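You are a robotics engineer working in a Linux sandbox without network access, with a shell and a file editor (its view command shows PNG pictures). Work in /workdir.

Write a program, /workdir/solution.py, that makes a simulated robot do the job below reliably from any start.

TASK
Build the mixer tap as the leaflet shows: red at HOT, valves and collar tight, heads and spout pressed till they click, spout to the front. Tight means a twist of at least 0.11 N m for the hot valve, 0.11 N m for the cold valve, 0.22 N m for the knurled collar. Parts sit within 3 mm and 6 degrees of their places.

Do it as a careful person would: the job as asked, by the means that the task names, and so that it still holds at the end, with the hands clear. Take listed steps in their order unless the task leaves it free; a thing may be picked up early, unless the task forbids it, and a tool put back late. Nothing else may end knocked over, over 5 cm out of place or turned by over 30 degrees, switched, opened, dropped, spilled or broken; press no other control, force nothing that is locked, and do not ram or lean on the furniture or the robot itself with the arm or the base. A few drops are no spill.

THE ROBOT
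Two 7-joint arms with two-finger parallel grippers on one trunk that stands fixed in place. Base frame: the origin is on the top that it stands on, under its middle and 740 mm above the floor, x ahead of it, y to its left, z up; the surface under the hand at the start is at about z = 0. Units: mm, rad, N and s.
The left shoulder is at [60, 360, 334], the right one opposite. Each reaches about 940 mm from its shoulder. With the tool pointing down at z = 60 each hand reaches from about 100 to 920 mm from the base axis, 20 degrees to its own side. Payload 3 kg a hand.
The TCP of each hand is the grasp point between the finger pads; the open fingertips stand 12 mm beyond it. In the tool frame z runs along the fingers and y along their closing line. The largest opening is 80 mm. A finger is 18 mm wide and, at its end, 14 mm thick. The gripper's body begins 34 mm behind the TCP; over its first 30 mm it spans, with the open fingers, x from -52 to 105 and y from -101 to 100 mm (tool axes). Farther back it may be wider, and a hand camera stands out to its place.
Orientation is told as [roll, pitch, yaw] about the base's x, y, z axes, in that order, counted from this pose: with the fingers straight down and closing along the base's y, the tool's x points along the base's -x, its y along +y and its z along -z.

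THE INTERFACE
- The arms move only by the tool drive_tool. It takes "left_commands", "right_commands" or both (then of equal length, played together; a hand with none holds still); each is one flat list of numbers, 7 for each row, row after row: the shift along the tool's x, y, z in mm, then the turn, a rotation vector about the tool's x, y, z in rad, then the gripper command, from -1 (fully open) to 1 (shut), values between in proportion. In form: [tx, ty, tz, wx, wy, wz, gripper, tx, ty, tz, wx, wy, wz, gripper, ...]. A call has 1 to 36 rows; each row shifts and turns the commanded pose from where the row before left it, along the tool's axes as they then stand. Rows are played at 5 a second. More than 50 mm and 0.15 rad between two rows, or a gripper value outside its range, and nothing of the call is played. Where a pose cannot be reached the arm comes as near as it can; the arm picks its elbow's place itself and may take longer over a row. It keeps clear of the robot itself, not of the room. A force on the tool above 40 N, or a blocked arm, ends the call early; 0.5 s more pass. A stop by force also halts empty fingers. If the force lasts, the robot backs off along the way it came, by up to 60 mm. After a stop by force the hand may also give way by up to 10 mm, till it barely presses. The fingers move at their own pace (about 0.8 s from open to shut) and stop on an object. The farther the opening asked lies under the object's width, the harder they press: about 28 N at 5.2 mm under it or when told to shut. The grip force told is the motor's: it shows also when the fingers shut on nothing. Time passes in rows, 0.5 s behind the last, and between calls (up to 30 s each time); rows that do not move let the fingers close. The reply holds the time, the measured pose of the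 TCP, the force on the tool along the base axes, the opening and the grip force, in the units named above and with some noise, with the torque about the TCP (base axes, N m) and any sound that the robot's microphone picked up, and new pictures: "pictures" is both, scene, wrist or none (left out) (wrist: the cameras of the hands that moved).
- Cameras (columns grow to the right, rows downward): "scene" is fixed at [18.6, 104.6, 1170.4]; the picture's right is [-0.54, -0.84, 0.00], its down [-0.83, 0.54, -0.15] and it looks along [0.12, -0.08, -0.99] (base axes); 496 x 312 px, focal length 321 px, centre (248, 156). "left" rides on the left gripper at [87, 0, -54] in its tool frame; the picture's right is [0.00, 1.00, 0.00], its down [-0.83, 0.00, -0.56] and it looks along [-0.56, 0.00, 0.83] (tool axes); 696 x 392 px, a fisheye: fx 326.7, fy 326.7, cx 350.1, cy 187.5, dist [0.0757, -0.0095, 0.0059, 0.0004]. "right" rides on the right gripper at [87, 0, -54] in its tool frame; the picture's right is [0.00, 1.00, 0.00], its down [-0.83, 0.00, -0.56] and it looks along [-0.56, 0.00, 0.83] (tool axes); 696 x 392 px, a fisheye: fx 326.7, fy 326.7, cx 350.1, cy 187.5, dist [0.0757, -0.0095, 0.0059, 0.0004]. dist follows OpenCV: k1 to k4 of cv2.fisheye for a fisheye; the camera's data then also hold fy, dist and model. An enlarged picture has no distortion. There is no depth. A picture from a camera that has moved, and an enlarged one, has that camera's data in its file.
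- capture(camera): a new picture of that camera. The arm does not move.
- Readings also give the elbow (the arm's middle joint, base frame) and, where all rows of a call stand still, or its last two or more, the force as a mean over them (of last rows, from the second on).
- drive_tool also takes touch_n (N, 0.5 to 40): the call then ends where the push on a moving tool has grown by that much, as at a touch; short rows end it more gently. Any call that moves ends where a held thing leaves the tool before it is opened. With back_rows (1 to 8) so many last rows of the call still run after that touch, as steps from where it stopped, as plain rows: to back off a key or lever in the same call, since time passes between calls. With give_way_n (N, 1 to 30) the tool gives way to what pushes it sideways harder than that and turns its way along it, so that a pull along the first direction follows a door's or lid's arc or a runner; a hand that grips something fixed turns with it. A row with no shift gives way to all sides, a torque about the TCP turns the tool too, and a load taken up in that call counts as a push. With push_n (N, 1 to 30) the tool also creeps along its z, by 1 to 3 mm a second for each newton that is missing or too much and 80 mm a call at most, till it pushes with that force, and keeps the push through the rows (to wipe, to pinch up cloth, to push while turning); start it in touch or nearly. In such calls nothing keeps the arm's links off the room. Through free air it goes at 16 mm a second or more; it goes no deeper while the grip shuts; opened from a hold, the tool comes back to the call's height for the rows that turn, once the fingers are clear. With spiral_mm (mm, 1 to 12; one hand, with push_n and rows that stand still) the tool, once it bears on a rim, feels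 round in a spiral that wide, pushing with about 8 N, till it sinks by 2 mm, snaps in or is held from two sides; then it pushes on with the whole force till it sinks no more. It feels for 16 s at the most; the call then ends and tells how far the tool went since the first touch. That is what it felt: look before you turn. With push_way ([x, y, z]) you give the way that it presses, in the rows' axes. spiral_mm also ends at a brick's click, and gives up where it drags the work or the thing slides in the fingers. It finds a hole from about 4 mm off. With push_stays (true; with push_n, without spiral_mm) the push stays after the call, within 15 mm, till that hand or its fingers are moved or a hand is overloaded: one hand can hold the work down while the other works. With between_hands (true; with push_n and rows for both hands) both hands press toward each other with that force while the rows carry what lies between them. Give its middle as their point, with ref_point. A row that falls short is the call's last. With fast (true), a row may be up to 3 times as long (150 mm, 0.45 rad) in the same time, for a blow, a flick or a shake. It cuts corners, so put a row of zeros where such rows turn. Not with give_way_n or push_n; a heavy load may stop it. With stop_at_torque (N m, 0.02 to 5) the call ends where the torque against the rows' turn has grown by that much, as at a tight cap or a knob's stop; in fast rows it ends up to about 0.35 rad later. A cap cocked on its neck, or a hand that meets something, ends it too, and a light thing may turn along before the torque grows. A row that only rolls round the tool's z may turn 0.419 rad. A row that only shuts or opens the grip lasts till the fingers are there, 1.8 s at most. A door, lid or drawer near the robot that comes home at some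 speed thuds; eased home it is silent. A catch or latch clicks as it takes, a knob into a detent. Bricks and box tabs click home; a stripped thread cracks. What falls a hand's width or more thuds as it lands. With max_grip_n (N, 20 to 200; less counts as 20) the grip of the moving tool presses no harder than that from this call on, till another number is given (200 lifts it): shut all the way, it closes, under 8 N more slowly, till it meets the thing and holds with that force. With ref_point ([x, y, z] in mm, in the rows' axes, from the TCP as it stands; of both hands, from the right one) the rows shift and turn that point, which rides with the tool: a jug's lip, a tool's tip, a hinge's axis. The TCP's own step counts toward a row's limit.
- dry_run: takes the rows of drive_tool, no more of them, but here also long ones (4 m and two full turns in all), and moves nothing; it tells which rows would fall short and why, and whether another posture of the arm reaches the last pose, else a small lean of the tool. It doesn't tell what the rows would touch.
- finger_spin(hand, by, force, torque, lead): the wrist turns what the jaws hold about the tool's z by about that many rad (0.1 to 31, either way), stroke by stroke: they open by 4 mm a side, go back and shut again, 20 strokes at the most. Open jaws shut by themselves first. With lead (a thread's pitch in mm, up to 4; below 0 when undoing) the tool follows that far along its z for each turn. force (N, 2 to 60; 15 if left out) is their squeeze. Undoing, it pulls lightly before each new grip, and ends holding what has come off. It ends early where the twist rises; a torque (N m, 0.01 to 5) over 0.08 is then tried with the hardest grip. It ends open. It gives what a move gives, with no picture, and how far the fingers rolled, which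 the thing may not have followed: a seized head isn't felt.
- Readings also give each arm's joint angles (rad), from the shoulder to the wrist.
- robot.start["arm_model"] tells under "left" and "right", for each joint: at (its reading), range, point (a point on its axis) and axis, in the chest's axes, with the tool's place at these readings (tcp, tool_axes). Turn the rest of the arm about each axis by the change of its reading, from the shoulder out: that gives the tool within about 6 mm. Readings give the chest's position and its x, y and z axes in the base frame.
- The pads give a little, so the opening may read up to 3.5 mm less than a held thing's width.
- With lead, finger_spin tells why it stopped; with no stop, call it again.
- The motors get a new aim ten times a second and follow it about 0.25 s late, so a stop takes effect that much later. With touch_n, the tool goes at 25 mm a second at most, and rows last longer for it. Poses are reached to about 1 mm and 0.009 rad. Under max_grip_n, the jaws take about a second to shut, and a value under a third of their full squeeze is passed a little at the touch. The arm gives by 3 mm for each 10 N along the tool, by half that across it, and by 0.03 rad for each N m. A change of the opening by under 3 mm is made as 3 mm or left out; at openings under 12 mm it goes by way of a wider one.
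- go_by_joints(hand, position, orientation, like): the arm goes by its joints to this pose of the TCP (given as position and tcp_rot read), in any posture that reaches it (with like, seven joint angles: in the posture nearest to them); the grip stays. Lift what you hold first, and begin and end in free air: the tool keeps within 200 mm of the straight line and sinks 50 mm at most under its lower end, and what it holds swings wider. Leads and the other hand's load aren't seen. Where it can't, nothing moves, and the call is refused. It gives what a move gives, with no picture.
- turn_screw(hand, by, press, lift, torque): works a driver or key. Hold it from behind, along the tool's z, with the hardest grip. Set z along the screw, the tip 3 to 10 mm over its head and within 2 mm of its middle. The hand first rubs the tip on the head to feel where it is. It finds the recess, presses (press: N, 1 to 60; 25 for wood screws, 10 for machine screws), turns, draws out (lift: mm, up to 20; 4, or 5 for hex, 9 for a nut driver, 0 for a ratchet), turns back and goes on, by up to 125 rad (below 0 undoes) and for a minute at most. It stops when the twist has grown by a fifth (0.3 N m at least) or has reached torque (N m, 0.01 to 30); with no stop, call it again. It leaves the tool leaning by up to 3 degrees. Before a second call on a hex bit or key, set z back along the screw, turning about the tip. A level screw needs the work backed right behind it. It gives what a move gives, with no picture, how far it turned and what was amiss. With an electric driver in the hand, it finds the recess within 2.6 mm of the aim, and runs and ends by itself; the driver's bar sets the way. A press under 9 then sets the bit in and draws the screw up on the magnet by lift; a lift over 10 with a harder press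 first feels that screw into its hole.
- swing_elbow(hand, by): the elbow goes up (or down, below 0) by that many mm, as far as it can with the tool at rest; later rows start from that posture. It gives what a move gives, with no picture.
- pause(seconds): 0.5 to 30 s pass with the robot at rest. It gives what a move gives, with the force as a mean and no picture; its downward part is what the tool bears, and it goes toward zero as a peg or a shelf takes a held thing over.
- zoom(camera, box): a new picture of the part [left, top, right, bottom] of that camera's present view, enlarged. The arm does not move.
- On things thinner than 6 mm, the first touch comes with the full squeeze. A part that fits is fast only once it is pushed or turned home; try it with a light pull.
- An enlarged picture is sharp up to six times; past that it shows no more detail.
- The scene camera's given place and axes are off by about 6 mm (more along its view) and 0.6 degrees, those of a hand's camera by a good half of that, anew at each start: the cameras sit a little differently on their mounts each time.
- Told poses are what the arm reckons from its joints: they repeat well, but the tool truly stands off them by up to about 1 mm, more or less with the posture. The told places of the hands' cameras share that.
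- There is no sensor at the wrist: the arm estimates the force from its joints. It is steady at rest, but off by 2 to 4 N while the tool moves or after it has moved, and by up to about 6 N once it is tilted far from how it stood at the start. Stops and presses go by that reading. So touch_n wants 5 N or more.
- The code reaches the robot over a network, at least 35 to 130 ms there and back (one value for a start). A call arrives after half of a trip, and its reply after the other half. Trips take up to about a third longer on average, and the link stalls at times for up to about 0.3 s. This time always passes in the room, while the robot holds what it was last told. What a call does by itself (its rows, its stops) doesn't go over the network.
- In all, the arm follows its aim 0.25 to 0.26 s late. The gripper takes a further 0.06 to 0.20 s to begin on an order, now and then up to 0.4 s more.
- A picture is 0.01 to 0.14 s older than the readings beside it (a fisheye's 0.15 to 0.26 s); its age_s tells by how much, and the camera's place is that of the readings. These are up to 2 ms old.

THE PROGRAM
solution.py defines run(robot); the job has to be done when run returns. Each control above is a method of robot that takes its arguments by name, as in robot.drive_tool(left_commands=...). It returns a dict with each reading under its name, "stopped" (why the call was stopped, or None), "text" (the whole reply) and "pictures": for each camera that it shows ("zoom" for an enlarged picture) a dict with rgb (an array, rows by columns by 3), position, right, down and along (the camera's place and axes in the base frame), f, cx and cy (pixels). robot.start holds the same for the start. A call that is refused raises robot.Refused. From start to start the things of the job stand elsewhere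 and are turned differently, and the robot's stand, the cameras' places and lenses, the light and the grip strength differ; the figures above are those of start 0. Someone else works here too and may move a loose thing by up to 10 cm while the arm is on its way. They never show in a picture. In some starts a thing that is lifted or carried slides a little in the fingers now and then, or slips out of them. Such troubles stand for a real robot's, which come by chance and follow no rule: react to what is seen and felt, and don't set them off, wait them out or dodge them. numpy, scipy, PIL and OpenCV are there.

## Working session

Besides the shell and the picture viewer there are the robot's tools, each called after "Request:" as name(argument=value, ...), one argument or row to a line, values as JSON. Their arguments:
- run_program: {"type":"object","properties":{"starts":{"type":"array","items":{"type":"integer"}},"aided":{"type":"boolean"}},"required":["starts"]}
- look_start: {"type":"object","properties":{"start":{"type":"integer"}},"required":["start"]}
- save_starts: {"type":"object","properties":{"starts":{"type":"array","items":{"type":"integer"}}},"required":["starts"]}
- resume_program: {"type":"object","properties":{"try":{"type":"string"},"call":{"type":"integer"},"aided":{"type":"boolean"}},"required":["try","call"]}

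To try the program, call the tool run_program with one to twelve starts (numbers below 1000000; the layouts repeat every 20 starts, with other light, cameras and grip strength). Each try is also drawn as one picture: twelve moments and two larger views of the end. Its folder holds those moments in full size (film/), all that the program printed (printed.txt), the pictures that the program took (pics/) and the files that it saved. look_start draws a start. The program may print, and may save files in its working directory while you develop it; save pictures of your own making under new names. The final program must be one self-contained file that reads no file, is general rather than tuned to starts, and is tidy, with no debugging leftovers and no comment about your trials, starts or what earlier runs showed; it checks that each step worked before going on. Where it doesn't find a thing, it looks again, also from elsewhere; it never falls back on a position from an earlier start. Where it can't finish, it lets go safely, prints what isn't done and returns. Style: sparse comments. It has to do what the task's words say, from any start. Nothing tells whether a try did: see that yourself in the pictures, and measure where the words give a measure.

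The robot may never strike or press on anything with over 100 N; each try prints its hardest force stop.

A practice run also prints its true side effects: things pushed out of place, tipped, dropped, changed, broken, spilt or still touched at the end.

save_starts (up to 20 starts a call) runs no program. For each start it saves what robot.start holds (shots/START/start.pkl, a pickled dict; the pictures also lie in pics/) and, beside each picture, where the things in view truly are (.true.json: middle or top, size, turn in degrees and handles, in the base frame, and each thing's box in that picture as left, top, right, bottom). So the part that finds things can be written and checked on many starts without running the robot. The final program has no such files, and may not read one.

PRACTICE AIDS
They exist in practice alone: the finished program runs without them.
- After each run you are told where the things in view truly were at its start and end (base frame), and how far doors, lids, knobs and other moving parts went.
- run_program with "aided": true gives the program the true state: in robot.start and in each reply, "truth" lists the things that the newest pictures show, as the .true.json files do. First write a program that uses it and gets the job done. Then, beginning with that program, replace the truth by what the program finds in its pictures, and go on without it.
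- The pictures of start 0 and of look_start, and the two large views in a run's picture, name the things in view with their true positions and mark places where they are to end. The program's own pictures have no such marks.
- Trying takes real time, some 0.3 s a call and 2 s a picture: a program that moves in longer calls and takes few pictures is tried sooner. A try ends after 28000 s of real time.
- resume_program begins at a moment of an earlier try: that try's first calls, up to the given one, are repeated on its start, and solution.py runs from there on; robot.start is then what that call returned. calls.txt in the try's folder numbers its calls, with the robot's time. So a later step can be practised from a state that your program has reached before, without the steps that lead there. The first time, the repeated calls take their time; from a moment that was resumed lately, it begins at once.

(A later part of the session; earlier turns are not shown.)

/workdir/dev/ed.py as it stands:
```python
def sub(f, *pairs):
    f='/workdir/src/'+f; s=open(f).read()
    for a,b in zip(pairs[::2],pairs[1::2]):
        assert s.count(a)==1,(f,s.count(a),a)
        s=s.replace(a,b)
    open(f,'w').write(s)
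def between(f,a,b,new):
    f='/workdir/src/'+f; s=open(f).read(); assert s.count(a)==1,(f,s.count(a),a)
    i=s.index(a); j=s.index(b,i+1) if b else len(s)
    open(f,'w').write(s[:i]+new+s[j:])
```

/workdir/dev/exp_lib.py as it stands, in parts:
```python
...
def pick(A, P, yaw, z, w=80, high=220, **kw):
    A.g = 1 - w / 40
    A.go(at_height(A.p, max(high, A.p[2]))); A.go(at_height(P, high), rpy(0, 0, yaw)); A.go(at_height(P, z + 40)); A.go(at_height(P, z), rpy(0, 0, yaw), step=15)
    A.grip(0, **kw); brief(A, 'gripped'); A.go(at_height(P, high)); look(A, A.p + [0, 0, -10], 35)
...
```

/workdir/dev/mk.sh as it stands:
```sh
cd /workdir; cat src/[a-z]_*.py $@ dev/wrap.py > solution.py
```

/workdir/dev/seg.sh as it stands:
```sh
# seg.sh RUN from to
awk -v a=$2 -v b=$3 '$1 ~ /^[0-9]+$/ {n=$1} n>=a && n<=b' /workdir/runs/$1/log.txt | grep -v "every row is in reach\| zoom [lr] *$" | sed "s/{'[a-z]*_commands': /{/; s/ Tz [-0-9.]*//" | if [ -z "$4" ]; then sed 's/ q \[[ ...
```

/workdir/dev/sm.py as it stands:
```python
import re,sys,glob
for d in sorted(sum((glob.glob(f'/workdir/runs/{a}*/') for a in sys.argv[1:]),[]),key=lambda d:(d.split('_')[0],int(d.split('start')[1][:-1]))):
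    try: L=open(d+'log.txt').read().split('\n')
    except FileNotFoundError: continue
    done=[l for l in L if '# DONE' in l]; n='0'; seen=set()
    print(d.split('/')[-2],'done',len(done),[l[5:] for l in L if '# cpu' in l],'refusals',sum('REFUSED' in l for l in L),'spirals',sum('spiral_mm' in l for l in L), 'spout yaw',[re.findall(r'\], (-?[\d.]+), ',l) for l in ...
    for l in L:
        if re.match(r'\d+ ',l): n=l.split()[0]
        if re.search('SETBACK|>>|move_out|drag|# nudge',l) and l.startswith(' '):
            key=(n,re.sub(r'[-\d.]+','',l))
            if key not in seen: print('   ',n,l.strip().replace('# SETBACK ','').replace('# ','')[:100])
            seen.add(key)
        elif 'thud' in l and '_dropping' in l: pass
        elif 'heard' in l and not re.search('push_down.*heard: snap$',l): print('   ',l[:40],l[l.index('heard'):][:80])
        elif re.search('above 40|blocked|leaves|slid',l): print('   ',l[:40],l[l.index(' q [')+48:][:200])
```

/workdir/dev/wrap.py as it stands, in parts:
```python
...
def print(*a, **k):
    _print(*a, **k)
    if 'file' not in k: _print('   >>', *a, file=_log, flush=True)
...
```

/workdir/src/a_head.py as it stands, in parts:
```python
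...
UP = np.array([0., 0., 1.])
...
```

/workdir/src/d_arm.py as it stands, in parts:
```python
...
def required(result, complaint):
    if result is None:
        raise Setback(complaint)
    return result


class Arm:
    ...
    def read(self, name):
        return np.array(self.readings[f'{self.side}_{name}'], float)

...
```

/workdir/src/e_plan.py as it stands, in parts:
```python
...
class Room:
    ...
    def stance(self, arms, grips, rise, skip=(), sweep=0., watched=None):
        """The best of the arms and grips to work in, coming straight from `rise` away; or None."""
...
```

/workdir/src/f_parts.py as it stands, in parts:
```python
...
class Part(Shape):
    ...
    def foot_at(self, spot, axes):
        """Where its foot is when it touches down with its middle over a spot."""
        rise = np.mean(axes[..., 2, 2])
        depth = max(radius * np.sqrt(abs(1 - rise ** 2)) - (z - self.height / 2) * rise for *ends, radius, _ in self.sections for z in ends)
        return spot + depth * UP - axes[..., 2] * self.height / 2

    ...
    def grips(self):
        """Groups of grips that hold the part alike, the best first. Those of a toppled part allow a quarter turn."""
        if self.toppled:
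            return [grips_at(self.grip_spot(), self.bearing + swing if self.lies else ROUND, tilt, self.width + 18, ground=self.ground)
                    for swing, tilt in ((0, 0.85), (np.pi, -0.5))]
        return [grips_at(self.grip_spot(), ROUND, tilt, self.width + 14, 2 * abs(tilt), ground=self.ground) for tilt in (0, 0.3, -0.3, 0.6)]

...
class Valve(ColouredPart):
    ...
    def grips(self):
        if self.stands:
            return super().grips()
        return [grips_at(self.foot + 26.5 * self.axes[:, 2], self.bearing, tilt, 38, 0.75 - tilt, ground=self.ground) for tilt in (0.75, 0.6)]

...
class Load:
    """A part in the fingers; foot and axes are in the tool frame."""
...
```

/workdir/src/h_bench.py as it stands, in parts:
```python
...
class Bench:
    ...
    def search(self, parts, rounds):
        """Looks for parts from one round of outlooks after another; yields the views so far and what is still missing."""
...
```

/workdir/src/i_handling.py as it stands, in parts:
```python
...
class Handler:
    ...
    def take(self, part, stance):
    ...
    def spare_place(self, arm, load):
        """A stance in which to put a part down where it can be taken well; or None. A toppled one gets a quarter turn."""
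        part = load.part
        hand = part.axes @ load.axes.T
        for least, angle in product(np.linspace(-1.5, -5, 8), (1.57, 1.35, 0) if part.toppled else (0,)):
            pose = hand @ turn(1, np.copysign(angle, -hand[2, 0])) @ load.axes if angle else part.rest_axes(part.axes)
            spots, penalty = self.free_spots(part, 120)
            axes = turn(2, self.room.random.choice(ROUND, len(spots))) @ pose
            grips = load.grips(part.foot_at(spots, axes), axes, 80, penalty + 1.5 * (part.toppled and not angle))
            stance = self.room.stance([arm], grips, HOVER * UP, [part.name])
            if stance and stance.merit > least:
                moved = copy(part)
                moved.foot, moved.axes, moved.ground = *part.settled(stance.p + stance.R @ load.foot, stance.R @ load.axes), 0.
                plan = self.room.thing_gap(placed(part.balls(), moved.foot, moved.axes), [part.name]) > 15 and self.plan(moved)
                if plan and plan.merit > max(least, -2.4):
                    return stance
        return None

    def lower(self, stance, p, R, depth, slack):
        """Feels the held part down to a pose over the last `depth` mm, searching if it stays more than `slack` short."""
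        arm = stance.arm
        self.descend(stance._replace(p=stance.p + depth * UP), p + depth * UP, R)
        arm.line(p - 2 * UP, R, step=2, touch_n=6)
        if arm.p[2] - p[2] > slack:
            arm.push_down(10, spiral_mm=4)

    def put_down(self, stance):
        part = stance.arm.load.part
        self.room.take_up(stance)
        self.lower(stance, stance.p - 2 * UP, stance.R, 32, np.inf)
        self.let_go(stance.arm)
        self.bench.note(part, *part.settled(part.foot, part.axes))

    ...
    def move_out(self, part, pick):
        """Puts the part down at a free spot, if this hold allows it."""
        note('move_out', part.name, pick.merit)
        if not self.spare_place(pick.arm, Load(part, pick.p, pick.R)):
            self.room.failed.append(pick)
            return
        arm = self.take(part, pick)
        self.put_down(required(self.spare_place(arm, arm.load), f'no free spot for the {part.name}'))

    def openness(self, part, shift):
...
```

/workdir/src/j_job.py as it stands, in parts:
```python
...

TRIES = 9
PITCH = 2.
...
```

```bash
cd /workdir/dev && python - <<'E'
from ed import *
sub('i_handling.py',"load.grips(part.foot_at(spots, axes), axes, 80,","load.grips(part.foot_at(spots + 4 * UP, axes), axes, 80,",
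"self.lower(stance, stance.p - 2 * UP, stance.R, 32, np.inf)","self.lower(stance, stance.p - 6 * UP, stance.R, 32, np.inf)",
'''        if not self.spare_place(pick.arm, Load(part, pick.p, pick.R)):
            self.room.failed.append(pick)
            return
        arm = self.take(part, pick)
        self.put_down(required(self.spare_place(arm, arm.load), f'no free spot for the {part.name}'))
''','''        spare = self.spare_place(pick.arm, Load(part, pick.p, pick.R))
        if spare:
            arm = self.take(part, pick)
            self.put_down(self.spare_place(arm, arm.load) or spare)
        else:
            self.room.failed.append(pick)
''')
sub('j_job.py',"TRIES = 9","TRIES = 12")
E
cd ..; sh dev/mk.sh
```

```text
(no output)
```

Request:
run_program(
  starts=[8,28,39,23,35,38],
  aided=true,
)

```text
start 8: the program ran to its end; ended at 2215 s after 1245 calls; force stops 0; side effects: none; picture: runs/042_start8/film.png
truly, at the start (base frame, mm): valve shroud middle [206.0, 161.0, 22.0], turned 167.0 degrees; valve shroud middle [60.0, -102.0, 22.0], turned 144.0 degrees; spout bush middle [415.0, -68.0, 13.0], turned -124.0 degrees; hot valve middle [315.0, 118.0, 33.0], turned -90.0 degrees; hot tap head middle [358.0, -571.0, 16.0], turned -51.0 degrees; cold valve middle [306.0, -29.0, 11.0], turned 95.0 degrees; cold tap head middle [267.0, -551.0, 16.0], turned -105.0 degrees; knurled collar middle [185.0, -334.0, 10.0], turned -56.0 degrees; swan neck spout middle [317.0, -450.0, 115.0], turned -90.0 degrees; leaflet middle [609.0, -101.0, 133.0], turned -78.0 degrees
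truly, at the end (base frame, mm): valve shroud middle [276.0, -109.0, 104.0], turned 18.0 degrees; valve shroud middle [275.0, -290.0, 104.0], turned -111.0 degrees; spout bush middle [275.0, -200.0, 102.0], turned -155.0 degrees; hot valve middle [275.0, -110.0, 113.0], turned -97.0 degrees; hot tap head middle [275.0, -110.0, 143.0], turned 69.0 degrees; cold valve middle [275.0, -290.0, 113.0], turned 28.0 degrees; cold tap head middle [275.0, -290.0, 143.0], turned -45.0 degrees; knurled collar middle [275.0, -200.0, 109.0], turned 7.0 degrees; swan neck spout middle [216.0, -200.0, 195.0], turned -90.0 degrees

start 28: the program ran to its end; ended at 1406 s after 861 calls; force stops 0; side effects: none; picture: runs/042_start28/film.png
truly, at the start (base frame, mm): valve shroud middle [206.0, 161.0, 22.0], turned 167.0 degrees; valve shroud middle [60.0, -102.0, 22.0], turned 144.0 degrees; spout bush middle [415.0, -68.0, 13.0], turned -124.0 degrees; hot valve middle [315.0, 118.0, 33.0], turned -90.0 degrees; hot tap head middle [358.0, -571.0, 16.0], turned -51.0 degrees; cold valve middle [306.0, -29.0, 11.0], turned 95.0 degrees; cold tap head middle [267.0, -551.0, 16.0], turned -105.0 degrees; knurled collar middle [185.0, -334.0, 10.0], turned -56.0 degrees; swan neck spout middle [317.0, -450.0, 115.0], turned -90.0 degrees; leaflet middle [609.0, -101.0, 133.0], turned -78.0 degrees
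truly, at the end (base frame, mm): valve shroud middle [276.0, -110.0, 104.0], turned -28.0 degrees; valve shroud middle [275.0, -291.0, 104.0], turned -111.0 degrees; spout bush middle [275.0, -200.0, 102.0], turned -152.0 degrees; hot valve middle [275.0, -110.0, 113.0], turned -98.0 degrees; hot tap head middle [275.0, -110.0, 143.0], turned 69.0 degrees; cold valve middle [275.0, -290.0, 113.0], turned -40.0 degrees; cold tap head middle [275.0, -290.0, 143.0], turned -44.0 degrees; knurled collar middle [275.0, -200.0, 109.0], turned -148.0 degrees; swan neck spout middle [216.0, -200.0, 195.0], turned -90.0 degrees

start 39: the program ran to its end; ended at 1303 s after 859 calls; force stops 0; side effects: none; picture: runs/042_start39/film.png
truly, at the start (base frame, mm): valve shroud middle [185.0, 260.0, 22.0], turned 35.0 degrees; valve shroud middle [167.0, -41.0, 22.0], turned -151.0 degrees; spout bush middle [115.0, 176.0, 13.0], turned 140.0 degrees; hot valve middle [233.0, 332.0, 11.0], turned -76.0 degrees; hot tap head middle [347.0, -390.0, 16.0], turned -51.0 degrees; cold valve middle [315.0, 263.0, 33.0], turned -90.0 degrees; cold tap head middle [246.0, -321.0, 16.0], turned -58.0 degrees; knurled collar middle [208.0, -252.0, 10.0], turned -87.0 degrees; swan neck spout middle [317.0, -250.0, 115.0], turned -90.0 degrees; leaflet middle [562.0, -32.0, 133.0], turned -101.0 degrees
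truly, at the end (base frame, mm): valve shroud middle [275.0, 91.0, 104.0], turned -25.0 degrees; valve shroud middle [275.0, -90.0, 104.0], turned 29.0 degrees; spout bush middle [275.0, 0.0, 102.0], turned 125.0 degrees; hot valve middle [275.0, 90.0, 113.0], turned -133.0 degrees; hot tap head middle [275.0, 90.0, 143.0], turned -66.0 degrees; cold valve middle [275.0, -90.0, 113.0], turned 136.0 degrees; cold tap head middle [275.0, -90.0, 143.0], turned 62.0 degrees; knurled collar middle [275.0, 0.0, 109.0], turned 164.0 degrees; swan neck spout middle [216.0, 0.0, 195.0], turned -90.0 degrees

start 23: the program ran to its end; ended at 1292 s after 799 calls; force stops 0; side effects: none; picture: runs/042_start23/film.png
truly, at the start (base frame, mm): valve shroud middle [416.0, 249.0, 22.0], turned -103.0 degrees; valve shroud middle [420.0, 374.0, 22.0], turned 26.0 degrees; spout bush middle [125.0, 577.0, 13.0], turned -53.0 degrees; hot valve middle [315.0, 518.0, 33.0], turned -90.0 degrees; hot tap head middle [311.0, -173.0, 16.0], turned -98.0 degrees; cold valve middle [329.0, 398.0, 12.0], turned 39.0 degrees; cold tap head middle [195.0, -134.0, 16.0], turned 166.0 degrees; knurled collar middle [108.0, -18.0, 10.0], turned -129.0 degrees; swan neck spout middle [317.0, -50.0, 115.0], turned -90.0 degrees; leaflet middle [578.0, 194.0, 133.0], turned -94.0 degrees
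truly, at the end (base frame, mm): valve shroud middle [276.0, 110.0, 104.0], turned -133.0 degrees; valve shroud middle [275.0, 291.0, 104.0], turned 86.0 degrees; spout bush middle [275.0, 200.0, 103.0], turned 180.0 degrees; hot valve middle [275.0, 290.0, 113.0], turned -105.0 degrees; hot tap head middle [275.0, 290.0, 143.0], turned 7.0 degrees; cold valve middle [275.0, 110.0, 113.0], turned -74.0 degrees; cold tap head middle [275.0, 110.0, 143.0], turned 166.0 degrees; knurled collar middle [275.0, 200.0, 109.0], turned -133.0 degrees; swan neck spout middle [216.0, 200.0, 195.0], turned -90.0 degrees

start 35: the program ran to its end; ended at 1344 s after 832 calls; force stops 0; side effects: none; picture: runs/042_start35/film.png
truly, at the start (base frame, mm): valve shroud middle [427.0, 92.0, 22.0], turned -115.0 degrees; valve shroud middle [411.0, 399.0, 22.0], turned -109.0 degrees; spout bush middle [100.0, 218.0, 13.0], turned 76.0 degrees; hot valve middle [315.0, 418.0, 33.0], turned -90.0 degrees; hot tap head middle [356.0, -255.0, 16.0], turned -62.0 degrees; cold valve middle [333.0, 289.0, 11.0], turned 23.0 degrees; cold tap head middle [182.0, -235.0, 16.0], turned -80.0 degrees; knurled collar middle [108.0, -24.0, 10.0], turned -123.0 degrees; swan neck spout middle [317.0, -150.0, 115.0], turned -90.0 degrees; leaflet middle [622.0, 111.0, 133.0], turned -87.0 degrees; thread tape reel middle [740.0, -410.0, 8.0], turned -90.0 degrees
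truly, at the end (base frame, mm): valve shroud middle [275.0, 191.0, 104.0], turned 102.0 degrees; valve shroud middle [275.0, 10.0, 104.0], turned -123.0 degrees; spout bush middle [275.0, 100.0, 103.0], turned -12.0 degrees; hot valve middle [275.0, 190.0, 113.0], turned -102.0 degrees; hot tap head middle [275.0, 190.0, 143.0], turned -77.0 degrees; cold valve middle [275.0, 10.0, 113.0], turned -57.0 degrees; cold tap head middle [275.0, 10.0, 143.0], turned 144.0 degrees; knurled collar middle [275.0, 100.0, 109.0], turned -18.0 degrees; swan neck spout middle [216.0, 99.0, 195.0], turned -89.0 degrees

start 38: the program ran to its end; ended at 1323 s after 821 calls; force stops 0; side effects: none; picture: runs/042_start38/film.png
truly, at the start (base frame, mm): valve shroud middle [200.0, -1.0, 22.0], turned -100.0 degrees; valve shroud middle [69.0, 141.0, 22.0], turned -74.0 degrees; spout bush middle [378.0, 151.0, 13.0], turned 1.0 degrees; hot valve middle [232.0, 161.0, 11.0], turned -95.0 degrees; hot tap head middle [326.0, -527.0, 16.0], turned -71.0 degrees; cold valve middle [315.0, 63.0, 33.0], turned -90.0 degrees; cold tap head middle [249.0, -539.0, 16.0], turned -105.0 degrees; knurled collar middle [200.0, -450.0, 10.0], turned -61.0 degrees; swan neck spout middle [317.0, -450.0, 115.0], turned -90.0 degrees; leaflet middle [570.0, -207.0, 133.0], turned -104.0 degrees
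truly, at the end (base frame, mm): valve shroud middle [275.0, -111.0, 104.0], turned -121.0 degrees; valve shroud middle [275.0, -291.0, 104.0], turned -43.0 degrees; spout bush middle [275.0, -200.0, 102.0], turned -7.0 degrees; hot valve middle [275.0, -110.0, 113.0], turned -59.0 degrees; hot tap head middle [275.0, -110.0, 143.0], turned 35.0 degrees; cold valve middle [275.0, -290.0, 113.0], turned 135.0 degrees; cold tap head middle [275.0, -290.0, 143.0], turned -30.0 degrees; knurled collar middle [275.0, -200.0, 109.0], turned 86.0 degrees; swan neck spout middle [216.0, -200.0, 195.0], turned -90.0 degrees
```

```bash
cd /workdir && python dev/sm.py 042 | cut -c1-200; grep -h "leant" runs/042*/log.txt | sed 's/.*q \[[^]]*\]//' | cut -c1-150; n=$(awk '$1 ~ /^[0-9]+$/ {n=$1} /===== collar/{print n; exit}' runs/042_start8/log.txt); W=250 sh dev/seg.sh 042_start8 $n 1300 | grep "# push\|====\|SETBACK\|short\|line<push_out\|descend<push_out\|look collar\|seen"
```

```text
042_start8 done 9 ['cpu 348.83'] refusals 3 spirals 3 spout yaw [['-90.0']]
    270 move_out cold valve -2.79
    276 no room at the cold valve
    276 move_out cold valve -3.0
    678 the right hand met something
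    714 the right hand met something
    750 the right hand met something
    786 the right hand met something
    824 the right hand met something
    836 the spout does not go back to its place
    871 the right hand met something
    885 the spout does not go back to its place
    944 the collar is not where it was
    1016 the collar is not where it was
    1024 move_out collar -1.56
042_start23 done 9 ['cpu 68.6'] refusals 7 spirals 1 spout yaw [['-90.0']]
    254 move_out cold valve -2.46
    613 line<jump<travel drive r {'right_com topped in row 7 (right hand): the arm was blocked (arm near the robot's body); the commanded pose is now the measured one
    613 the right arm was stopped on its way
042_start28 done 9 ['cpu 177.5'] refusals 2 spirals 1 spout yaw [['-90.0']]
    255 move_out cold valve -2.86
    288 the cold valve is not where it was
    638 no free way for the right arm
042_start35 done 9 ['cpu 69.36'] refusals 2 spirals 2 spout yaw [['-89.0']]
    224 move_out cold valve -1.44
    270 jump<travel<take_up go_by l  400.8 [ heard: thud stopped (left hand): the held thing left the tool; the commanded pos
    270 the cold valve slipped out of the fingers
    278 move_out cold valve -2.43
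    461 the hot shroud is not where it was
042_start38 done 9 ['cpu 84.95'] refusals 9 spirals 3 spout yaw [['-90.0']]
    443 the left arm falls short
    453 the left arm falls short
    602 move_out collar -1.51
    616 the fingers missed the collar
042_start39 done 9 ['cpu 70.45'] refusals 4 spirals 1 spout yaw [['-90.0']]
    282 move_out hot valve -1.17
    524 the hot head is not where it was
    657 move_out collar -2.27
   # ===== collar None
   # push collar -1.09 [ -0. -80.   0.]
638 line<descend<push_out drive r {13, 'touch_n': 10} 943.1 [198.7, -293.9, 153.4] [0.102, 0.743, 1.033] F [-2.4, 0.8, -0.9] w 21.9
639 line<push_out<fetch drive r {22, 'touch_n': 10} 948.8 [200.2, -381.2, 152.0] [0.108, 0.749, 1.039] F [-0.6, 1.0, -3.4] w 21.9
641 line<jump<travel drive r {11, 'touch_n': 15} 953.6 [199.0, -376.8, 216.1] [0.108, 0.749, 1.039] F [-2.0, 2.0, -1.5] w 21.9 right hand out of reach, approached as far as the arm can: row 1 (row 1: the arm would meet the robot's body; short by 9.0 
   # ===== collar None
   # push collar -0.57 [ 20.71 -77.27   0.  ]
678 line<descend<push_out drive r {14, 'touch_n': 10} 1035.8 [210.8, -407.0, 160.0] [0.34, 0.968, 0.12] F [-2.3, 0.6, -1.9] w 22.1 stopped in row 13 (right hand): the force on the tool changed by as much as was asked; the commanded pose now lies on t
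   # SETBACK the right hand met something
   # ===== collar None
   # push collar -0.58 [ 20.71 -77.27   0.  ]
714 line<descend<push_out drive r {13, 'touch_n': 10} 1115.0 [214.3, -396.0, 160.4] [0.0, 1.02, -0.497] F [1.3, 0.6, -2.8] w 21.9 stopped in row 12 (right hand): the force on the tool changed by as much as was asked; the commanded pose now lies on th
   # SETBACK the right hand met something
   # ===== collar None
   # push collar -0.6 [ 20.71 -77.27   0.  ]
750 line<descend<push_out drive r {13, 'touch_n': 10} 1201.7 [215.7, -399.8, 159.4] [0.366, 0.927, 0.398] F [1.4, -0.7, -3.0] w 21.9 stopped in row 12 (right hand): the force on the tool changed by as much as was asked; the commanded pose now lies on
   # SETBACK the right hand met something
   # ===== collar None
   # push collar -0.65 [ 20.71 -77.27   0.  ]
786 line<descend<push_out drive r {13, 'touch_n': 10} 1281.5 [215.2, -382.5, 161.3] [0.206, 0.936, 0.381] F [-1.0, -0.8, -2.9] w 22.1 stopped in row 12 (right hand): the force on the tool changed by as much as was asked; the commanded pose now lies o
   # SETBACK the right hand met something
   # ===== collar None
   # push collar -0.78 [ 20.71 -77.27   0.  ]
824 line<descend<push_out drive r {13, 'touch_n': 10} 1361.7 [208.8, -381.6, 162.1] [0.096, 0.88, 0.056] F [0.4, 0.3, 5.9] w 21.9 stopped in row 12 (right hand): the force on the tool changed by as much as was asked; the commanded pose now lies on th
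   # SETBACK the right hand met something
   # SETBACK the spout does not go back to its place
   # ===== collar None
   # push collar -0.68 [ 20.71 -77.27   0.  ]
871 line<descend<push_out drive r {13, 'touch_n': 10} 1484.3 [203.4, -406.4, 161.4] [0.197, 0.976, -0.293] F [-0.8, -0.7, -1.1] w 21.9 stopped in row 12 (right hand): the force on the tool changed by as much as was asked; the commanded pose now lies 
   # SETBACK the right hand met something
   # SETBACK the spout does not go back to its place
   # ===== collar None
   # push collar -0.67 [ 20.71 -77.27   0.  ]
919 line<descend<push_out drive r {13, 'touch_n': 10} 1612.2 [209.6, -412.4, 145.2] [0.044, 1.019, -0.716] F [0.5, -0.6, -1.3] w 21.9
920 settle<descend<push_out drive r  1612.9 [209.4, -412.4, 145.5] [0.045, 1.024, -0.723] F [0.6, -0.1, -0.9] w 21.9
921 line<push_out<fetch drive r {23, 'touch_n': 10} 1618.0 [232.4, -497.9, 143.9] [0.047, 1.026, -0.722] F [0.8, -0.2, -1.3] w 21.9
   # ===== collar -2.31
   # look collar 0.0 [ 212.1  -493.64    0.  ] [ 6.41 -2.61  0.  ] [1. 0. 0.] [0. 0. 1.]
   # SETBACK the collar is not where it was
   # seen [ 158. -440.   15.] 0.61 [ 158.1  -436.46    0.  ] [0. 0. 1.] []
   # seen [ 314. -428.   15.] 0.54 [ 300.26 -396.83   21.  ] [ 0.26 -0.97  0.  ] []
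   # seen [ 158. -436.   15.] 0.78 [ 159.66 -436.37    0.  ] [0. 0. 1.] []
   # ===== collar None
   # push collar -0.63 [-20.71 -77.27   0.  ]
993 line<descend<push_out drive r {14, 'touch_n': 10} 1780.3 [212.1, -434.0, 142.1] [0.148, 0.983, -0.398] F [1.0, 0.6, -2.1] w 21.9
994 line<push_out<fetch drive r {22, 'touch_n': 10} 1785.2 [189.2, -517.2, 141.2] [0.148, 0.984, -0.396] F [0.0, 1.1, -1.6] w 21.9
   # ===== collar -2.43
   # look collar 0.0 [ 132.16 -520.97    0.  ] [-7.12 -8.56  0.  ] [1. 0. 0.] [0. 0. 1.]
   # SETBACK the collar is not where it was
   # seen [ 122. -494.   30.] 0.83 [ 118.7  -491.97    0.  ] [0. 0. 1.] []
   # ===== collar -3.76
   # look collar 0.79 [ 119.95 -492.04    0.  ] [ 1.25 -0.08  0.  ] [1. 0. 0.] [0. 0. 1.]
   # ===== collar -1.26
   # look collar 0.81 [ 270.06 -632.77    0.  ] [0.05 0.18 0.  ] [1. 0. 0.] [0. 0. 1.]
   # short [-0.21 -0.   -0.6 ]
   # ===== spout -0.25
   # short [-0.37 -0.84  1.61]
```

```bash
cd /workdir && W=330 sh dev/seg.sh 042_start8 825 850 | grep -v "settle\|jump<trav\|picture<"; echo; W=420 sh dev/seg.sh 042_start23 606 618 q; grep -h REFUSED runs/04[0-2]*/log.txt | sed 's/.*REFUSED//; s/\[.*//' | sort | uniq -c
```

```text
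825 line<withdraw<back_off drive r  1363.7 [209.9, -382.4, 216.0] [0.098, 0.89, 0.058] F [-0.4, -1.1, -2.5] w 21.9
   # hold 0.88 [1.05 0.84 0.83] [-0.25  0.49 -0.16] TRUE off [-0.1  1.8 -2.4] tilt 2 vs 2
   # updated TRUE off [-0.4  1.6 -2.7] tilt 2 vs 3
831 line<reach<descend drive r  1373.3 [427.4, -543.8, 200.8] [0.059, 0.63, -0.967] F [-0.9, -1.8, 0.4] w 21.9
833 line<descend<lower drive r {22, 'touch_n': 10} 1378.3 [375.0, -449.9, 214.4] [0.054, 0.626, -0.97] F [0.4, -0.9, -1.5] w 21.9
835 line<lower<put_back drive r {31, 'touch_n': 6} 1383.3 [375.9, -452.3, 181.5] [0.054, 0.62, -0.979] F [-0.7, -0.3, 0.5] w 21.9 stopped in row 19 (right hand): the force on the tool changed by as much as was asked; the commanded pose now lies on the row's line, as far along as the tool got
836 push_down<lower<put_back drive r {10, 'push_n': 10, 'push_way': [-0.58, -0.04, 0.81], 'spiral_mm': 4} 1400.5 [377.2, -452.6, 180.8] [0.049, 0.627, -0.974] F [-2.8, -0.7, 6.6] w 21.9 the right tool went since the first touch: [1.2, -0.5, -0.8]
   # SETBACK the spout does not go back to its place
837 line<withdraw<back_off drive r  1403.8 [426.5, -543.3, 199.4] [0.058, 0.618, -0.976] F [0.3, -1.4, 0.0] w 21.9
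   # hold 0.91 [ 1.11  0.86 -0.55] [ 1.85  0.42 -3.01] TRUE off [-1.7  0.  -5.5] tilt 3 vs 2
   # updated TRUE off [ 0.6  1.5 -2.5] tilt 3 vs 3
841 line<reach<descend drive r  1410.0 [427.2, -543.3, 200.2] [0.051, 0.618, -1.037] F [-0.1, 0.8, -0.6] w 21.9
843 line<descend<lower drive r {22, 'touch_n': 10} 1415.0 [375.3, -450.7, 214.2] [0.049, 0.62, -1.037] F [1.8, -1.3, -0.7] w 21.9
848 line<lower<put_back drive r {32, 'touch_n': 6} 1424.8 [374.5, -449.7, 153.1] [0.051, 0.618, -1.035] F [1.9, -0.8, 3.1] w 21.9
849 set_opening<let_go<put_back drive r  1426.4 [374.5, -449.6, 153.1] [0.051, 0.618, -1.037] F [-0.4, -0.5, 0.3] w 37.8
850 line<withdraw<let_go drive r  1428.3 [394.6, -494.9, 175.8] [0.051, 0.618, -1.037] F [-0.2, 1.1, 1.8] w 37.8
   # ===== collar None

606 jump<travel<take_up go_by r  936.4 [191.5, 15.1, 429.7] [-1.431, 0.487, 2.016] F [-0.8, 2.1, -1.6] w 57.2 q [-0.58  0.94  2.46  2.83 -1.88  1.89 -0.04]
607 jump<travel<take_up go_by r  REFUSED it found no way there; nothing moved [-0.53  0.95  1.87  2.84 -1.81  1.25  0.11]
607 jump<travel<take_up go_by r  REFUSED it found no way there; nothing moved [-0.53  0.95  1.87  2.84 -1.81  1.25  0.11]
607 jump<travel<take_up go_by r  940.3 [287.0, -87.5, 334.2] [-1.101, 0.466, 1.51] F [-1.3, 3.2, -2.5] w 57.2 q [-0.73  0.87  2.27  2.76 -1.47  2.02  0.29]
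608 jump<travel<take_up go_by r  941.6 [296.9, -214.0, 285.4] [-0.984, 0.594, 0.866] F [-1.7, 2.3, -2.1] w 57.2 q [-0.88  0.81  2.1   2.7  -1.06  2.15  0.62]
609 jump<travel<take_up go_by r  943.0 [250.8, -299.3, 288.4] [-1.176, 0.752, 0.089] F [-1.6, 0.8, -0.2] w 57.2 q [-1.03  0.73  1.92  2.63 -0.64  2.28  0.95]
610 jump<travel<take_up go_by r  945.1 [223.1, -166.9, 239.6] [-0.45, 0.703, 1.136] F [-1.0, 2.2, -1.6] w 57.2 q [-0.76  0.78  2.    2.64 -0.76  1.87  0.54]
611 jump<travel<take_up go_by r  946.5 [121.1, -36.6, 237.4] [-0.14, 0.347, 2.037] F [-1.4, 1.6, 0.4] w 57.2 q [-0.49  0.82  2.07  2.66 -0.89  1.48  0.14]
612 jump<travel<take_up go_by r  947.9 [149.4, -6.9, 143.7] [-0.117, 0.039, 2.044] F [-1.3, 2.3, 0.4] w 57.2 q [-0.49  0.86  1.68  2.75 -1.29  1.02  0.2 ]
613 jump<travel<take_up go_by r  REFUSED it found no way there; nothing moved [-0.49  0.95  1.29  2.84 -1.73  0.61  0.27]
613 line<jump<travel drive r {8, 'touch_n': 15} 952.2 [120.6, -21.6, 97.9] [-0.024, -0.221, 2.084] F [-0.3, 0.5, 2.2] w 57.2 q [-0.28  0.18  1.41  2.96 -0.62  0.   -0.35] stopped in row 7 (right hand): the arm was blocked (arm near the robot's body); the commanded pose is now the measured one
   # SETBACK the right arm was stopped on its way
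   # ===== collar -2.82
615 set_opening<come_over<take drive r  957.2 [120.5, -21.6, 97.9] [-0.024, -0.221, 2.084] F [-0.3, 0.4, 2.2] w 57.2 q [-0.28  0.18  1.41  2.96 -0.62  0.   -0.35]
616 jump<travel<take_up go_by r  959.5 [181.6, 14.4, 174.2] [-0.416, 0.339, 1.951] F [-0.5, 2.0, 0.0] w 57.2 q [ 0.25 -0.31  1.2   2.7  -0.4   0.66 -0.27]
617 jump<travel<take_up go_by r  961.8 [181.7, 68.2, 180.8] [0.058, 0.344, 1.131] F [-1.1, 1.9, -0.5] w 57.2 q [0.93 0.11 0.33 2.32 0.08 1.05 0.09]
618 jump<travel<take_up go_by r  963.2 [118.5, -2.9, 80.9] [0.0, 0.602, 0.916] F [-1.3, 1.9, 0.9] w 57.2 q [ 1.32  0.27 -0.01  2.45  0.26  1.    0.19]
     54  it found no way there; nothing moved 
```

```bash
cd /workdir && python - <<'E'
import re,glob,numpy as np
np.set_printoptions(precision=2,suppress=True)
for f in sorted(glob.glob('runs/0[34]*/log.txt')):
    if f<'runs/036': continue
    L=open(f).read().split('\n')
    for i,l in enumerate(L):
        if 'line<jump' in l:
            want=np.array(re.search(r'moved \[(.*)\]',L[i-1])[1].split(),float); got=np.array(re.search(r' q \[(.*?)\]',l)[1].split(),float)
            print(f.split('/')[1],l.split()[0],re.search(r'\d (\[.*?\])',l)[1],'dq %.2f'%abs(want-got).max(),l.split(']')[-1][:110])
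E
grep -h "blocked\|leant" runs/0[34]*/log.txt | sed 's/.*q \[[^]]*\]//' | cut -c1-120 | sort | uniq -c
```

```text
036_start0 523 [366.2, -279.0, 84.9] dq 1.61 
036_start0 581 [397.6, -449.7, 99.8] dq 0.63 
036_start16 473 [359.0, -240.0, 84.4] dq 1.49 
036_start19 594 [259.9, -332.0, 80.9] dq 0.43 
039_start0 519 [365.5, -278.8, 83.7] dq 0.88 
039_start16 473 [358.5, -239.7, 83.7] dq 0.72 
040_start15 496 [356.9, -255.7, 84.7] dq 0.80 
040_start18 436 [67.2, 131.5, 102.6] dq 0.56 
040_start18 464 [72.2, 131.0, 103.1] dq 1.87 
041_start11 589 [237.3, -337.4, 81.6] dq 0.53 
041_start15 550 [357.5, -255.0, 84.7] dq 0.79 
041_start3 565 [310.2, -173.9, 83.8] dq 0.72 
041_start3 688 [112.4, -26.1, 83.8] dq 0.23 
041_start8 735 [196.3, -371.2, 218.3] dq 0.31 
042_start23 485 [309.8, -173.6, 84.2] dq 0.75 
042_start23 613 [120.6, -21.6, 97.9] dq 1.11  stopped in row 7 (right hand): the arm was blocked (arm near the robot's body); the commanded pose is now the
042_start28 637 [184.4, -298.2, 154.2] dq 0.24  right hand out of reach, approached as far as the arm can: row 1 (row 1: the arm would meet the robot's body;
042_start35 542 [356.4, -255.5, 84.1] dq 0.86 
042_start38 439 [68.0, 131.4, 102.7] dq 0.58 
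042_start38 445 [115.8, 101.8, 115.9] dq 0.38 
042_start38 448 [96.9, 116.3, 116.5] dq 0.21 
042_start38 449 [71.8, 131.5, 102.6] dq 0.59 
042_start39 579 [260.5, -331.3, 81.4] dq 0.38 
042_start8 641 [199.0, -376.8, 216.1] dq 0.43  right hand out of reach, approached as far as the arm can: row 1 (row 1: the arm would meet the robot's body;
      1  stopped in row 7 (right hand): the arm was blocked (arm near the robot's body); the commanded pose is now the measured 
      1  the right forearm leant on something, up to 41 N stopped in row 8 (right hand): the arm was blocked; the commanded pose
      1  the right upper arm leant on something, up to 17 N heard: thud stopped (left hand): the held thing left the tool; the c
      1  the right wrist leant on something, up to 10 N
```

```bash
cd /workdir && wc -l src/*.py && cat dev/mk.sh && cat dev/wrap.py
```

```text
   50 src/a_head.py
  121 src/b_kin.py
  183 src/c_view.py
  161 src/d_arm.py
  218 src/e_plan.py
  475 src/f_parts.py
  162 src/g_survey.py
  194 src/h_bench.py
  270 src/i_handling.py
  176 src/j_job.py
 2010 total
cd /workdir; cat src/[a-z]_*.py $@ dev/wrap.py > solution.py


import pickle as _pk, sys as _sys, time as _time, os as _os
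np.set_printoptions(precision=2, suppress=True, linewidth=170)
_log = open('log.txt', 'w'); _views = []
def note(*a):
    print('   #', *[round(float(x), 2) if isinstance(x, (float, np.floating)) else x for x in a], file=_log, flush=True)
_print = print
def print(*a, **k):
    _print(*a, **k)
    if 'file' not in k: _print('   >>', *a, file=_log, flush=True)
class _Spy:
    def __init__(s, robot): s.robot = robot; s.start = robot.start; s.Refused = robot.Refused; s.n = 0; s.truth = None
    def __getattr__(s, name):
        def call(**kw):
            side = kw.get('hand') or kw.get('camera') or ('left' if 'left_commands' in kw else 'right' if 'right_commands' in kw else None)
            f = _sys._getframe(1); who = []
            while f and f.f_code.co_name != 'run':
                if f.f_code.co_name not in ('call', 'drive', 'enlarged', '_saving_fit', 'persist', 'fit', 'build'): who.append(f.f_code.co_name)
                f = f.f_back
            args = {k: (len(v) // 7 if k.endswith('commands') else np.round(v, 2).tolist()) for k, v in kw.items() if k not in ('hand', 'camera', 'position', 'orientation', 'box', 'like', 'pictures')}
            head = f"{s.n + 1} {'<'.join(who[:3])} {name[:5]} {(side or ' ')[0]} {args if name in ('finger_spin',) or len(args) > 1 else ''}"
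            try: r = getattr(s.robot, name)(**kw)
            except s.robot.Refused as e:
                _print(head, "REFUSED", e, np.round(kw.get('like', 0), 2), file=_log, flush=True); raise
            s.n += 1
            if r.get('truth') and r['pictures']: s.truth = r['truth']
            extra = [x[:400] for x in r['text'].split('\n') if not x.startswith(('left_', 'right_', 'chest', 'time_s', 'left joints', 'right joints', 'head pan', 'stops so far', 'taken')) and 'times; it has' not in x]
            if name == 'pause' and not extra: return r
            if side and side + '_position' in r:
                g = lambda k: r[side + '_' + k]
                _print(head, r['time_s'], g('position'), g('tcp_rot'), 'F', g('contact_force'), 'Tz', g('torque')[2], 'w', g('grip_width'), 'q', np.round(g('joint angles'), 2), *extra, file=_log, flush=True)
            else: _print(head, *extra, file=_log, flush=True)
            return r
        return call
def _thing(robot, part, near):
    t = robot.truth; t = t['things'] if isinstance(t, dict) else t
    t = [x for x in t or [] if x['name'].split()[-1] == part.name.split()[-1]]
    return min(t, key=lambda x: np.linalg.norm(np.array(x['centre']) - near)) if t else None
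def truly(arm):
    load = arm.load; c = arm.p + arm.R @ (load.foot + load.axes @ ([61, 0, 112] if isinstance(load.part, Spout) else load.part.height / 2 * UP)); x = _thing(arm.robot, load.part, c)
    return '' if x is None else f"TRUE off {((x['centre'] - c) @ arm.R).round(1)} tilt {x['tilt']} vs {np.degrees(np.arccos(min(1, (arm.R @ load.axes)[2, 2]))):.0f}"
def done(builder, part):
    arm = min(builder.arms, key=lambda a: a.p[2]); arm.view_of(part, part.foot, part.axes); x = _thing(arm.robot, part, part.middle)
    note('DONE', part.name, part.foot, x and (x['centre'], x['yaw'], x['tilt'], x['foot_top_z']))
_fit = Builder.fit
def _saving_fit(self, part):
    b = self.bench
    if not any(a.load for a in self.arms):
        _pk.dump(dict(parts={p.name: (p.foot, p.axes) for p in sum(self.stages, [])}, mounts={a.side: (a.mount, a.mount_axes) for a in self.arms}, bench=(b.centre, b.axes, b.block), bare=b.bare[::20, ::20],
                  solids={k: [(s.centre, s.half, s.axes, s.radius, s.barrel) for s in v] for k, v in self.room.solids.items()}, loose=[p.name for p in b.loose], undone=[part.name] + [p.name for p in self.undone if p is not part]), open(f'state_{self.robot.n}.pkl', 'wb'))
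    return _fit(self, part)
Builder.fit = _saving_fit
_run = run
def run(robot):
    spy = _Spy(robot); camera = Arm.camera; _os.makedirs('views', exist_ok=True)
    def saving(self, picture):
        v = camera(self, picture)
        if picture is not self.lens:
            _views.append(dict(v.__dict__, rgb=cv2.imencode('.jpg', picture['rgb'][..., ::-1], [1, 96, cv2.IMWRITE_JPEG_SAMPLING_FACTOR, cv2.IMWRITE_JPEG_SAMPLING_FACTOR_444])[1], call=spy.n, side=self.side, tool_p=self.p, tool_R=self.R, load=self.load and (self.load.part.name, self.load.foot.copy(), self.load.axes.copy()), opening=self.opening, truth=spy.truth,
                               who=[_sys._getframe(i).f_code.co_name for i in (2, 3, 4)], qs={k: self.readings[k + '_joint angles'] for k in OTHER}))
        return v
    Arm.camera = saving
    try: _run(spy)
    finally:
        _pk.dump(_views, open('views.pkl', 'wb')); note('cpu', _time.process_time())
```

```bash
cd /workdir && cat src/d_arm.py
```

```text
# ---------------------------------------------------------------- moving

class Setback(Exception):
    """A step did not work; it may be tried again."""


class Missing(Setback):
    """A part has to be looked for again."""


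class Lost(Exception):
    """A part is nowhere to be seen."""


def required(result, complaint):
    if result is None:
        raise Setback(complaint)
    return result


class Arm:
    """One arm with its gripper and camera. Both arms share the newest readings."""

    def __init__(self, robot, side, readings):
        self.robot, self.side, self.readings = robot, side, readings
        self.lens = robot.start['pictures'][side]
        self.mount, self.mount_axes = MOUNT, MOUNT_AXES
        self.asked_opening = self.opening
        self.load, self.way_out, self.clicked = None, None, False

    def read(self, name):
        return np.array(self.readings[f'{self.side}_{name}'], float)

    p = property(lambda self: self.read('position'))
    R = property(lambda self: Rotation.from_euler('xyz', self.read('tcp_rot')).as_matrix() @ TOOL_DOWN)
    q = property(lambda self: self.read('joint angles'))
    opening = property(lambda self: float(self.read('grip_width')))

    def tool(self):
        balls = hand_balls(max(self.opening, self.asked_opening))
        return balls if self.load is None else np.vstack([balls, self.load.balls()])

    def call(self, control, **arguments):
        reply = getattr(self.robot, control)(**arguments)
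        self.readings.update(reply)
        self.clicked |= any(line.startswith('heard') and ('snap' in line or 'click' in line) for line in reply['text'].split('\n'))
        if self.load is not None and self.opening < max(self.load.width - 5, 3):
            self.check_load()
        return reply

    def check_load(self):
        """The fingers have closed further: the part is gone, or hangs by a thinner section."""
        load, self.load = self.load, None
        self.rest(1.)
        if self.opening < 3:
            load.part.foot = self.p + self.R @ load.foot
            raise Missing(f'the {load.part.name} slipped out of the fingers')
        self.load, load.width = load, self.opening

    def drive(self, rows, **options):
        grip = float(np.clip(1 - self.asked_opening / 40, -1, 1))
        commands = [float(v) for row in rows for v in (*row, grip)]
        return self.call('drive_tool', **{self.side + '_commands': commands}, **options)

    def rows_to(self, p, R, step):
        twist = Rotation.from_matrix(self.R.T @ R).as_rotvec()
        shift = p - self.p
        n = int(np.clip(np.ceil(max(np.linalg.norm(shift) / step, np.linalg.norm(twist) / 0.12)), 1, 34))
        return [[*(shift / n @ self.R @ rotation(twist * i / n)), *(twist / n)] for i in range(n)]

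    def line(self, p, R, step=20., rest=0, **options):
        return self.drive(self.rows_to(p, R, step) + [[0] * 6] * rest, **options)

    def reach(self, p, R, step=20., **options):
        """A straight move that has to arrive."""
        reply = self.line(p, R, step, **options)
        if reply['stopped']:
            self.rest(1.)
        if reply['stopped'] or np.linalg.norm(self.p - p) > 5:
            raise Setback(f'the {self.side} hand was held up')

    def withdraw(self):
        if self.way_out is not None:
            self.line(self.way_out, self.R, step=8)
            self.way_out = None

    def settle(self, p, R):
        for _ in range(4):
            if np.linalg.norm((self.p - p) * [1, 1, 0.3]) < 0.5 and Rotation.from_matrix(self.R.T @ R).magnitude() < 0.01:
                break
            self.drive(0.55 * np.array(self.rows_to(p, R, 20.)))

    def in_reach(self, points, R):
        steps = np.diff([self.p, *points], axis=0) @ R
        commands = [float(v) for step in steps for v in (*step, 0, 0, 0, np.clip(1 - self.asked_opening / 40, -1, 1))]
        return 'fall short' not in self.robot.dry_run(**{self.side + '_commands': commands})['text']

    def jump(self, q):
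        _, _, p, R = forward(self.side, q)
        try:
            reply = self.call('go_by_joints', hand=self.side, position=p.tolist(), like=q.tolist(),
                              orientation=Rotation.from_matrix(R @ TOOL_DOWN).as_euler('xyz').tolist())
        except self.robot.Refused:
            if abs(q - self.q).max() > 0.45:
                raise
            reply = self.line(p, R, step=10, touch_n=15)
        if reply['stopped']:
            self.rest(1.)
            raise Setback(f'the {self.side} arm was stopped on its way')

    def roll(self, angle, **options):
        n = int(abs(angle) / 0.11) + 1
        return self.drive([[0, 0, 0, 0, 0, angle / n]] * n, **options)

    def roll_to(self, R):
        self.roll(Rotation.from_matrix(self.R.T @ R).as_rotvec()[2])

    def rest(self, seconds=0.5):
        return self.call('pause', seconds=seconds)

    def set_opening(self, width):
        self.asked_opening = width
        return self.drive([[0] * 6] * 2)

    def camera(self, picture):
        return View(picture, self.p + self.R @ self.mount, self.R @ self.mount_axes)

    def picture(self):
        self.rest()
        return self.camera(self.robot.capture(camera=self.side)['pictures'][self.side])

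    def enlarged(self, box):
        return self.robot.zoom(camera=self.side, box=[int(v) for v in box])['pictures']['zoom']

    def close_up(self, point, half):
        """An enlarged picture of at least `half` mm around a point."""
        self.rest()
        whole = self.camera(self.lens)
        px = int(np.clip(half * whole.scale(point), 58, whole.size[1] // 2))
        middle = np.clip(whole.project(point), px, whole.size - px).astype(int)
        return self.camera(self.enlarged([*(middle - px), *(middle + px)]))

    def view_of(self, part, foot, axes):
        if part.height > 100:
            return self.picture()
        return self.close_up(foot + axes[:, 2] * part.height / 2, 40)

    def push_down(self, force, **options):
        return self.drive([[0] * 6] * 10, push_n=force, push_way=(-UP @ self.R).tolist(), **options)

    def calibrate(self):
        self.set_opening(80)
        lens = View(self.lens, MOUNT, MOUNT_AXES)
        columns = lens.project([[5, -50, -4], [5, 50, -4]])[:, 0].astype(int)
        pictures = [self.enlarged([u - 66, lens.size[1] - 132, u + 66, lens.size[1]]) for u in columns]
        mount, axes, share = fit_mount(pictures, self.opening)
        if share > 0.7:
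            self.mount, self.mount_axes = mount, axes
        return share > 0.7
```

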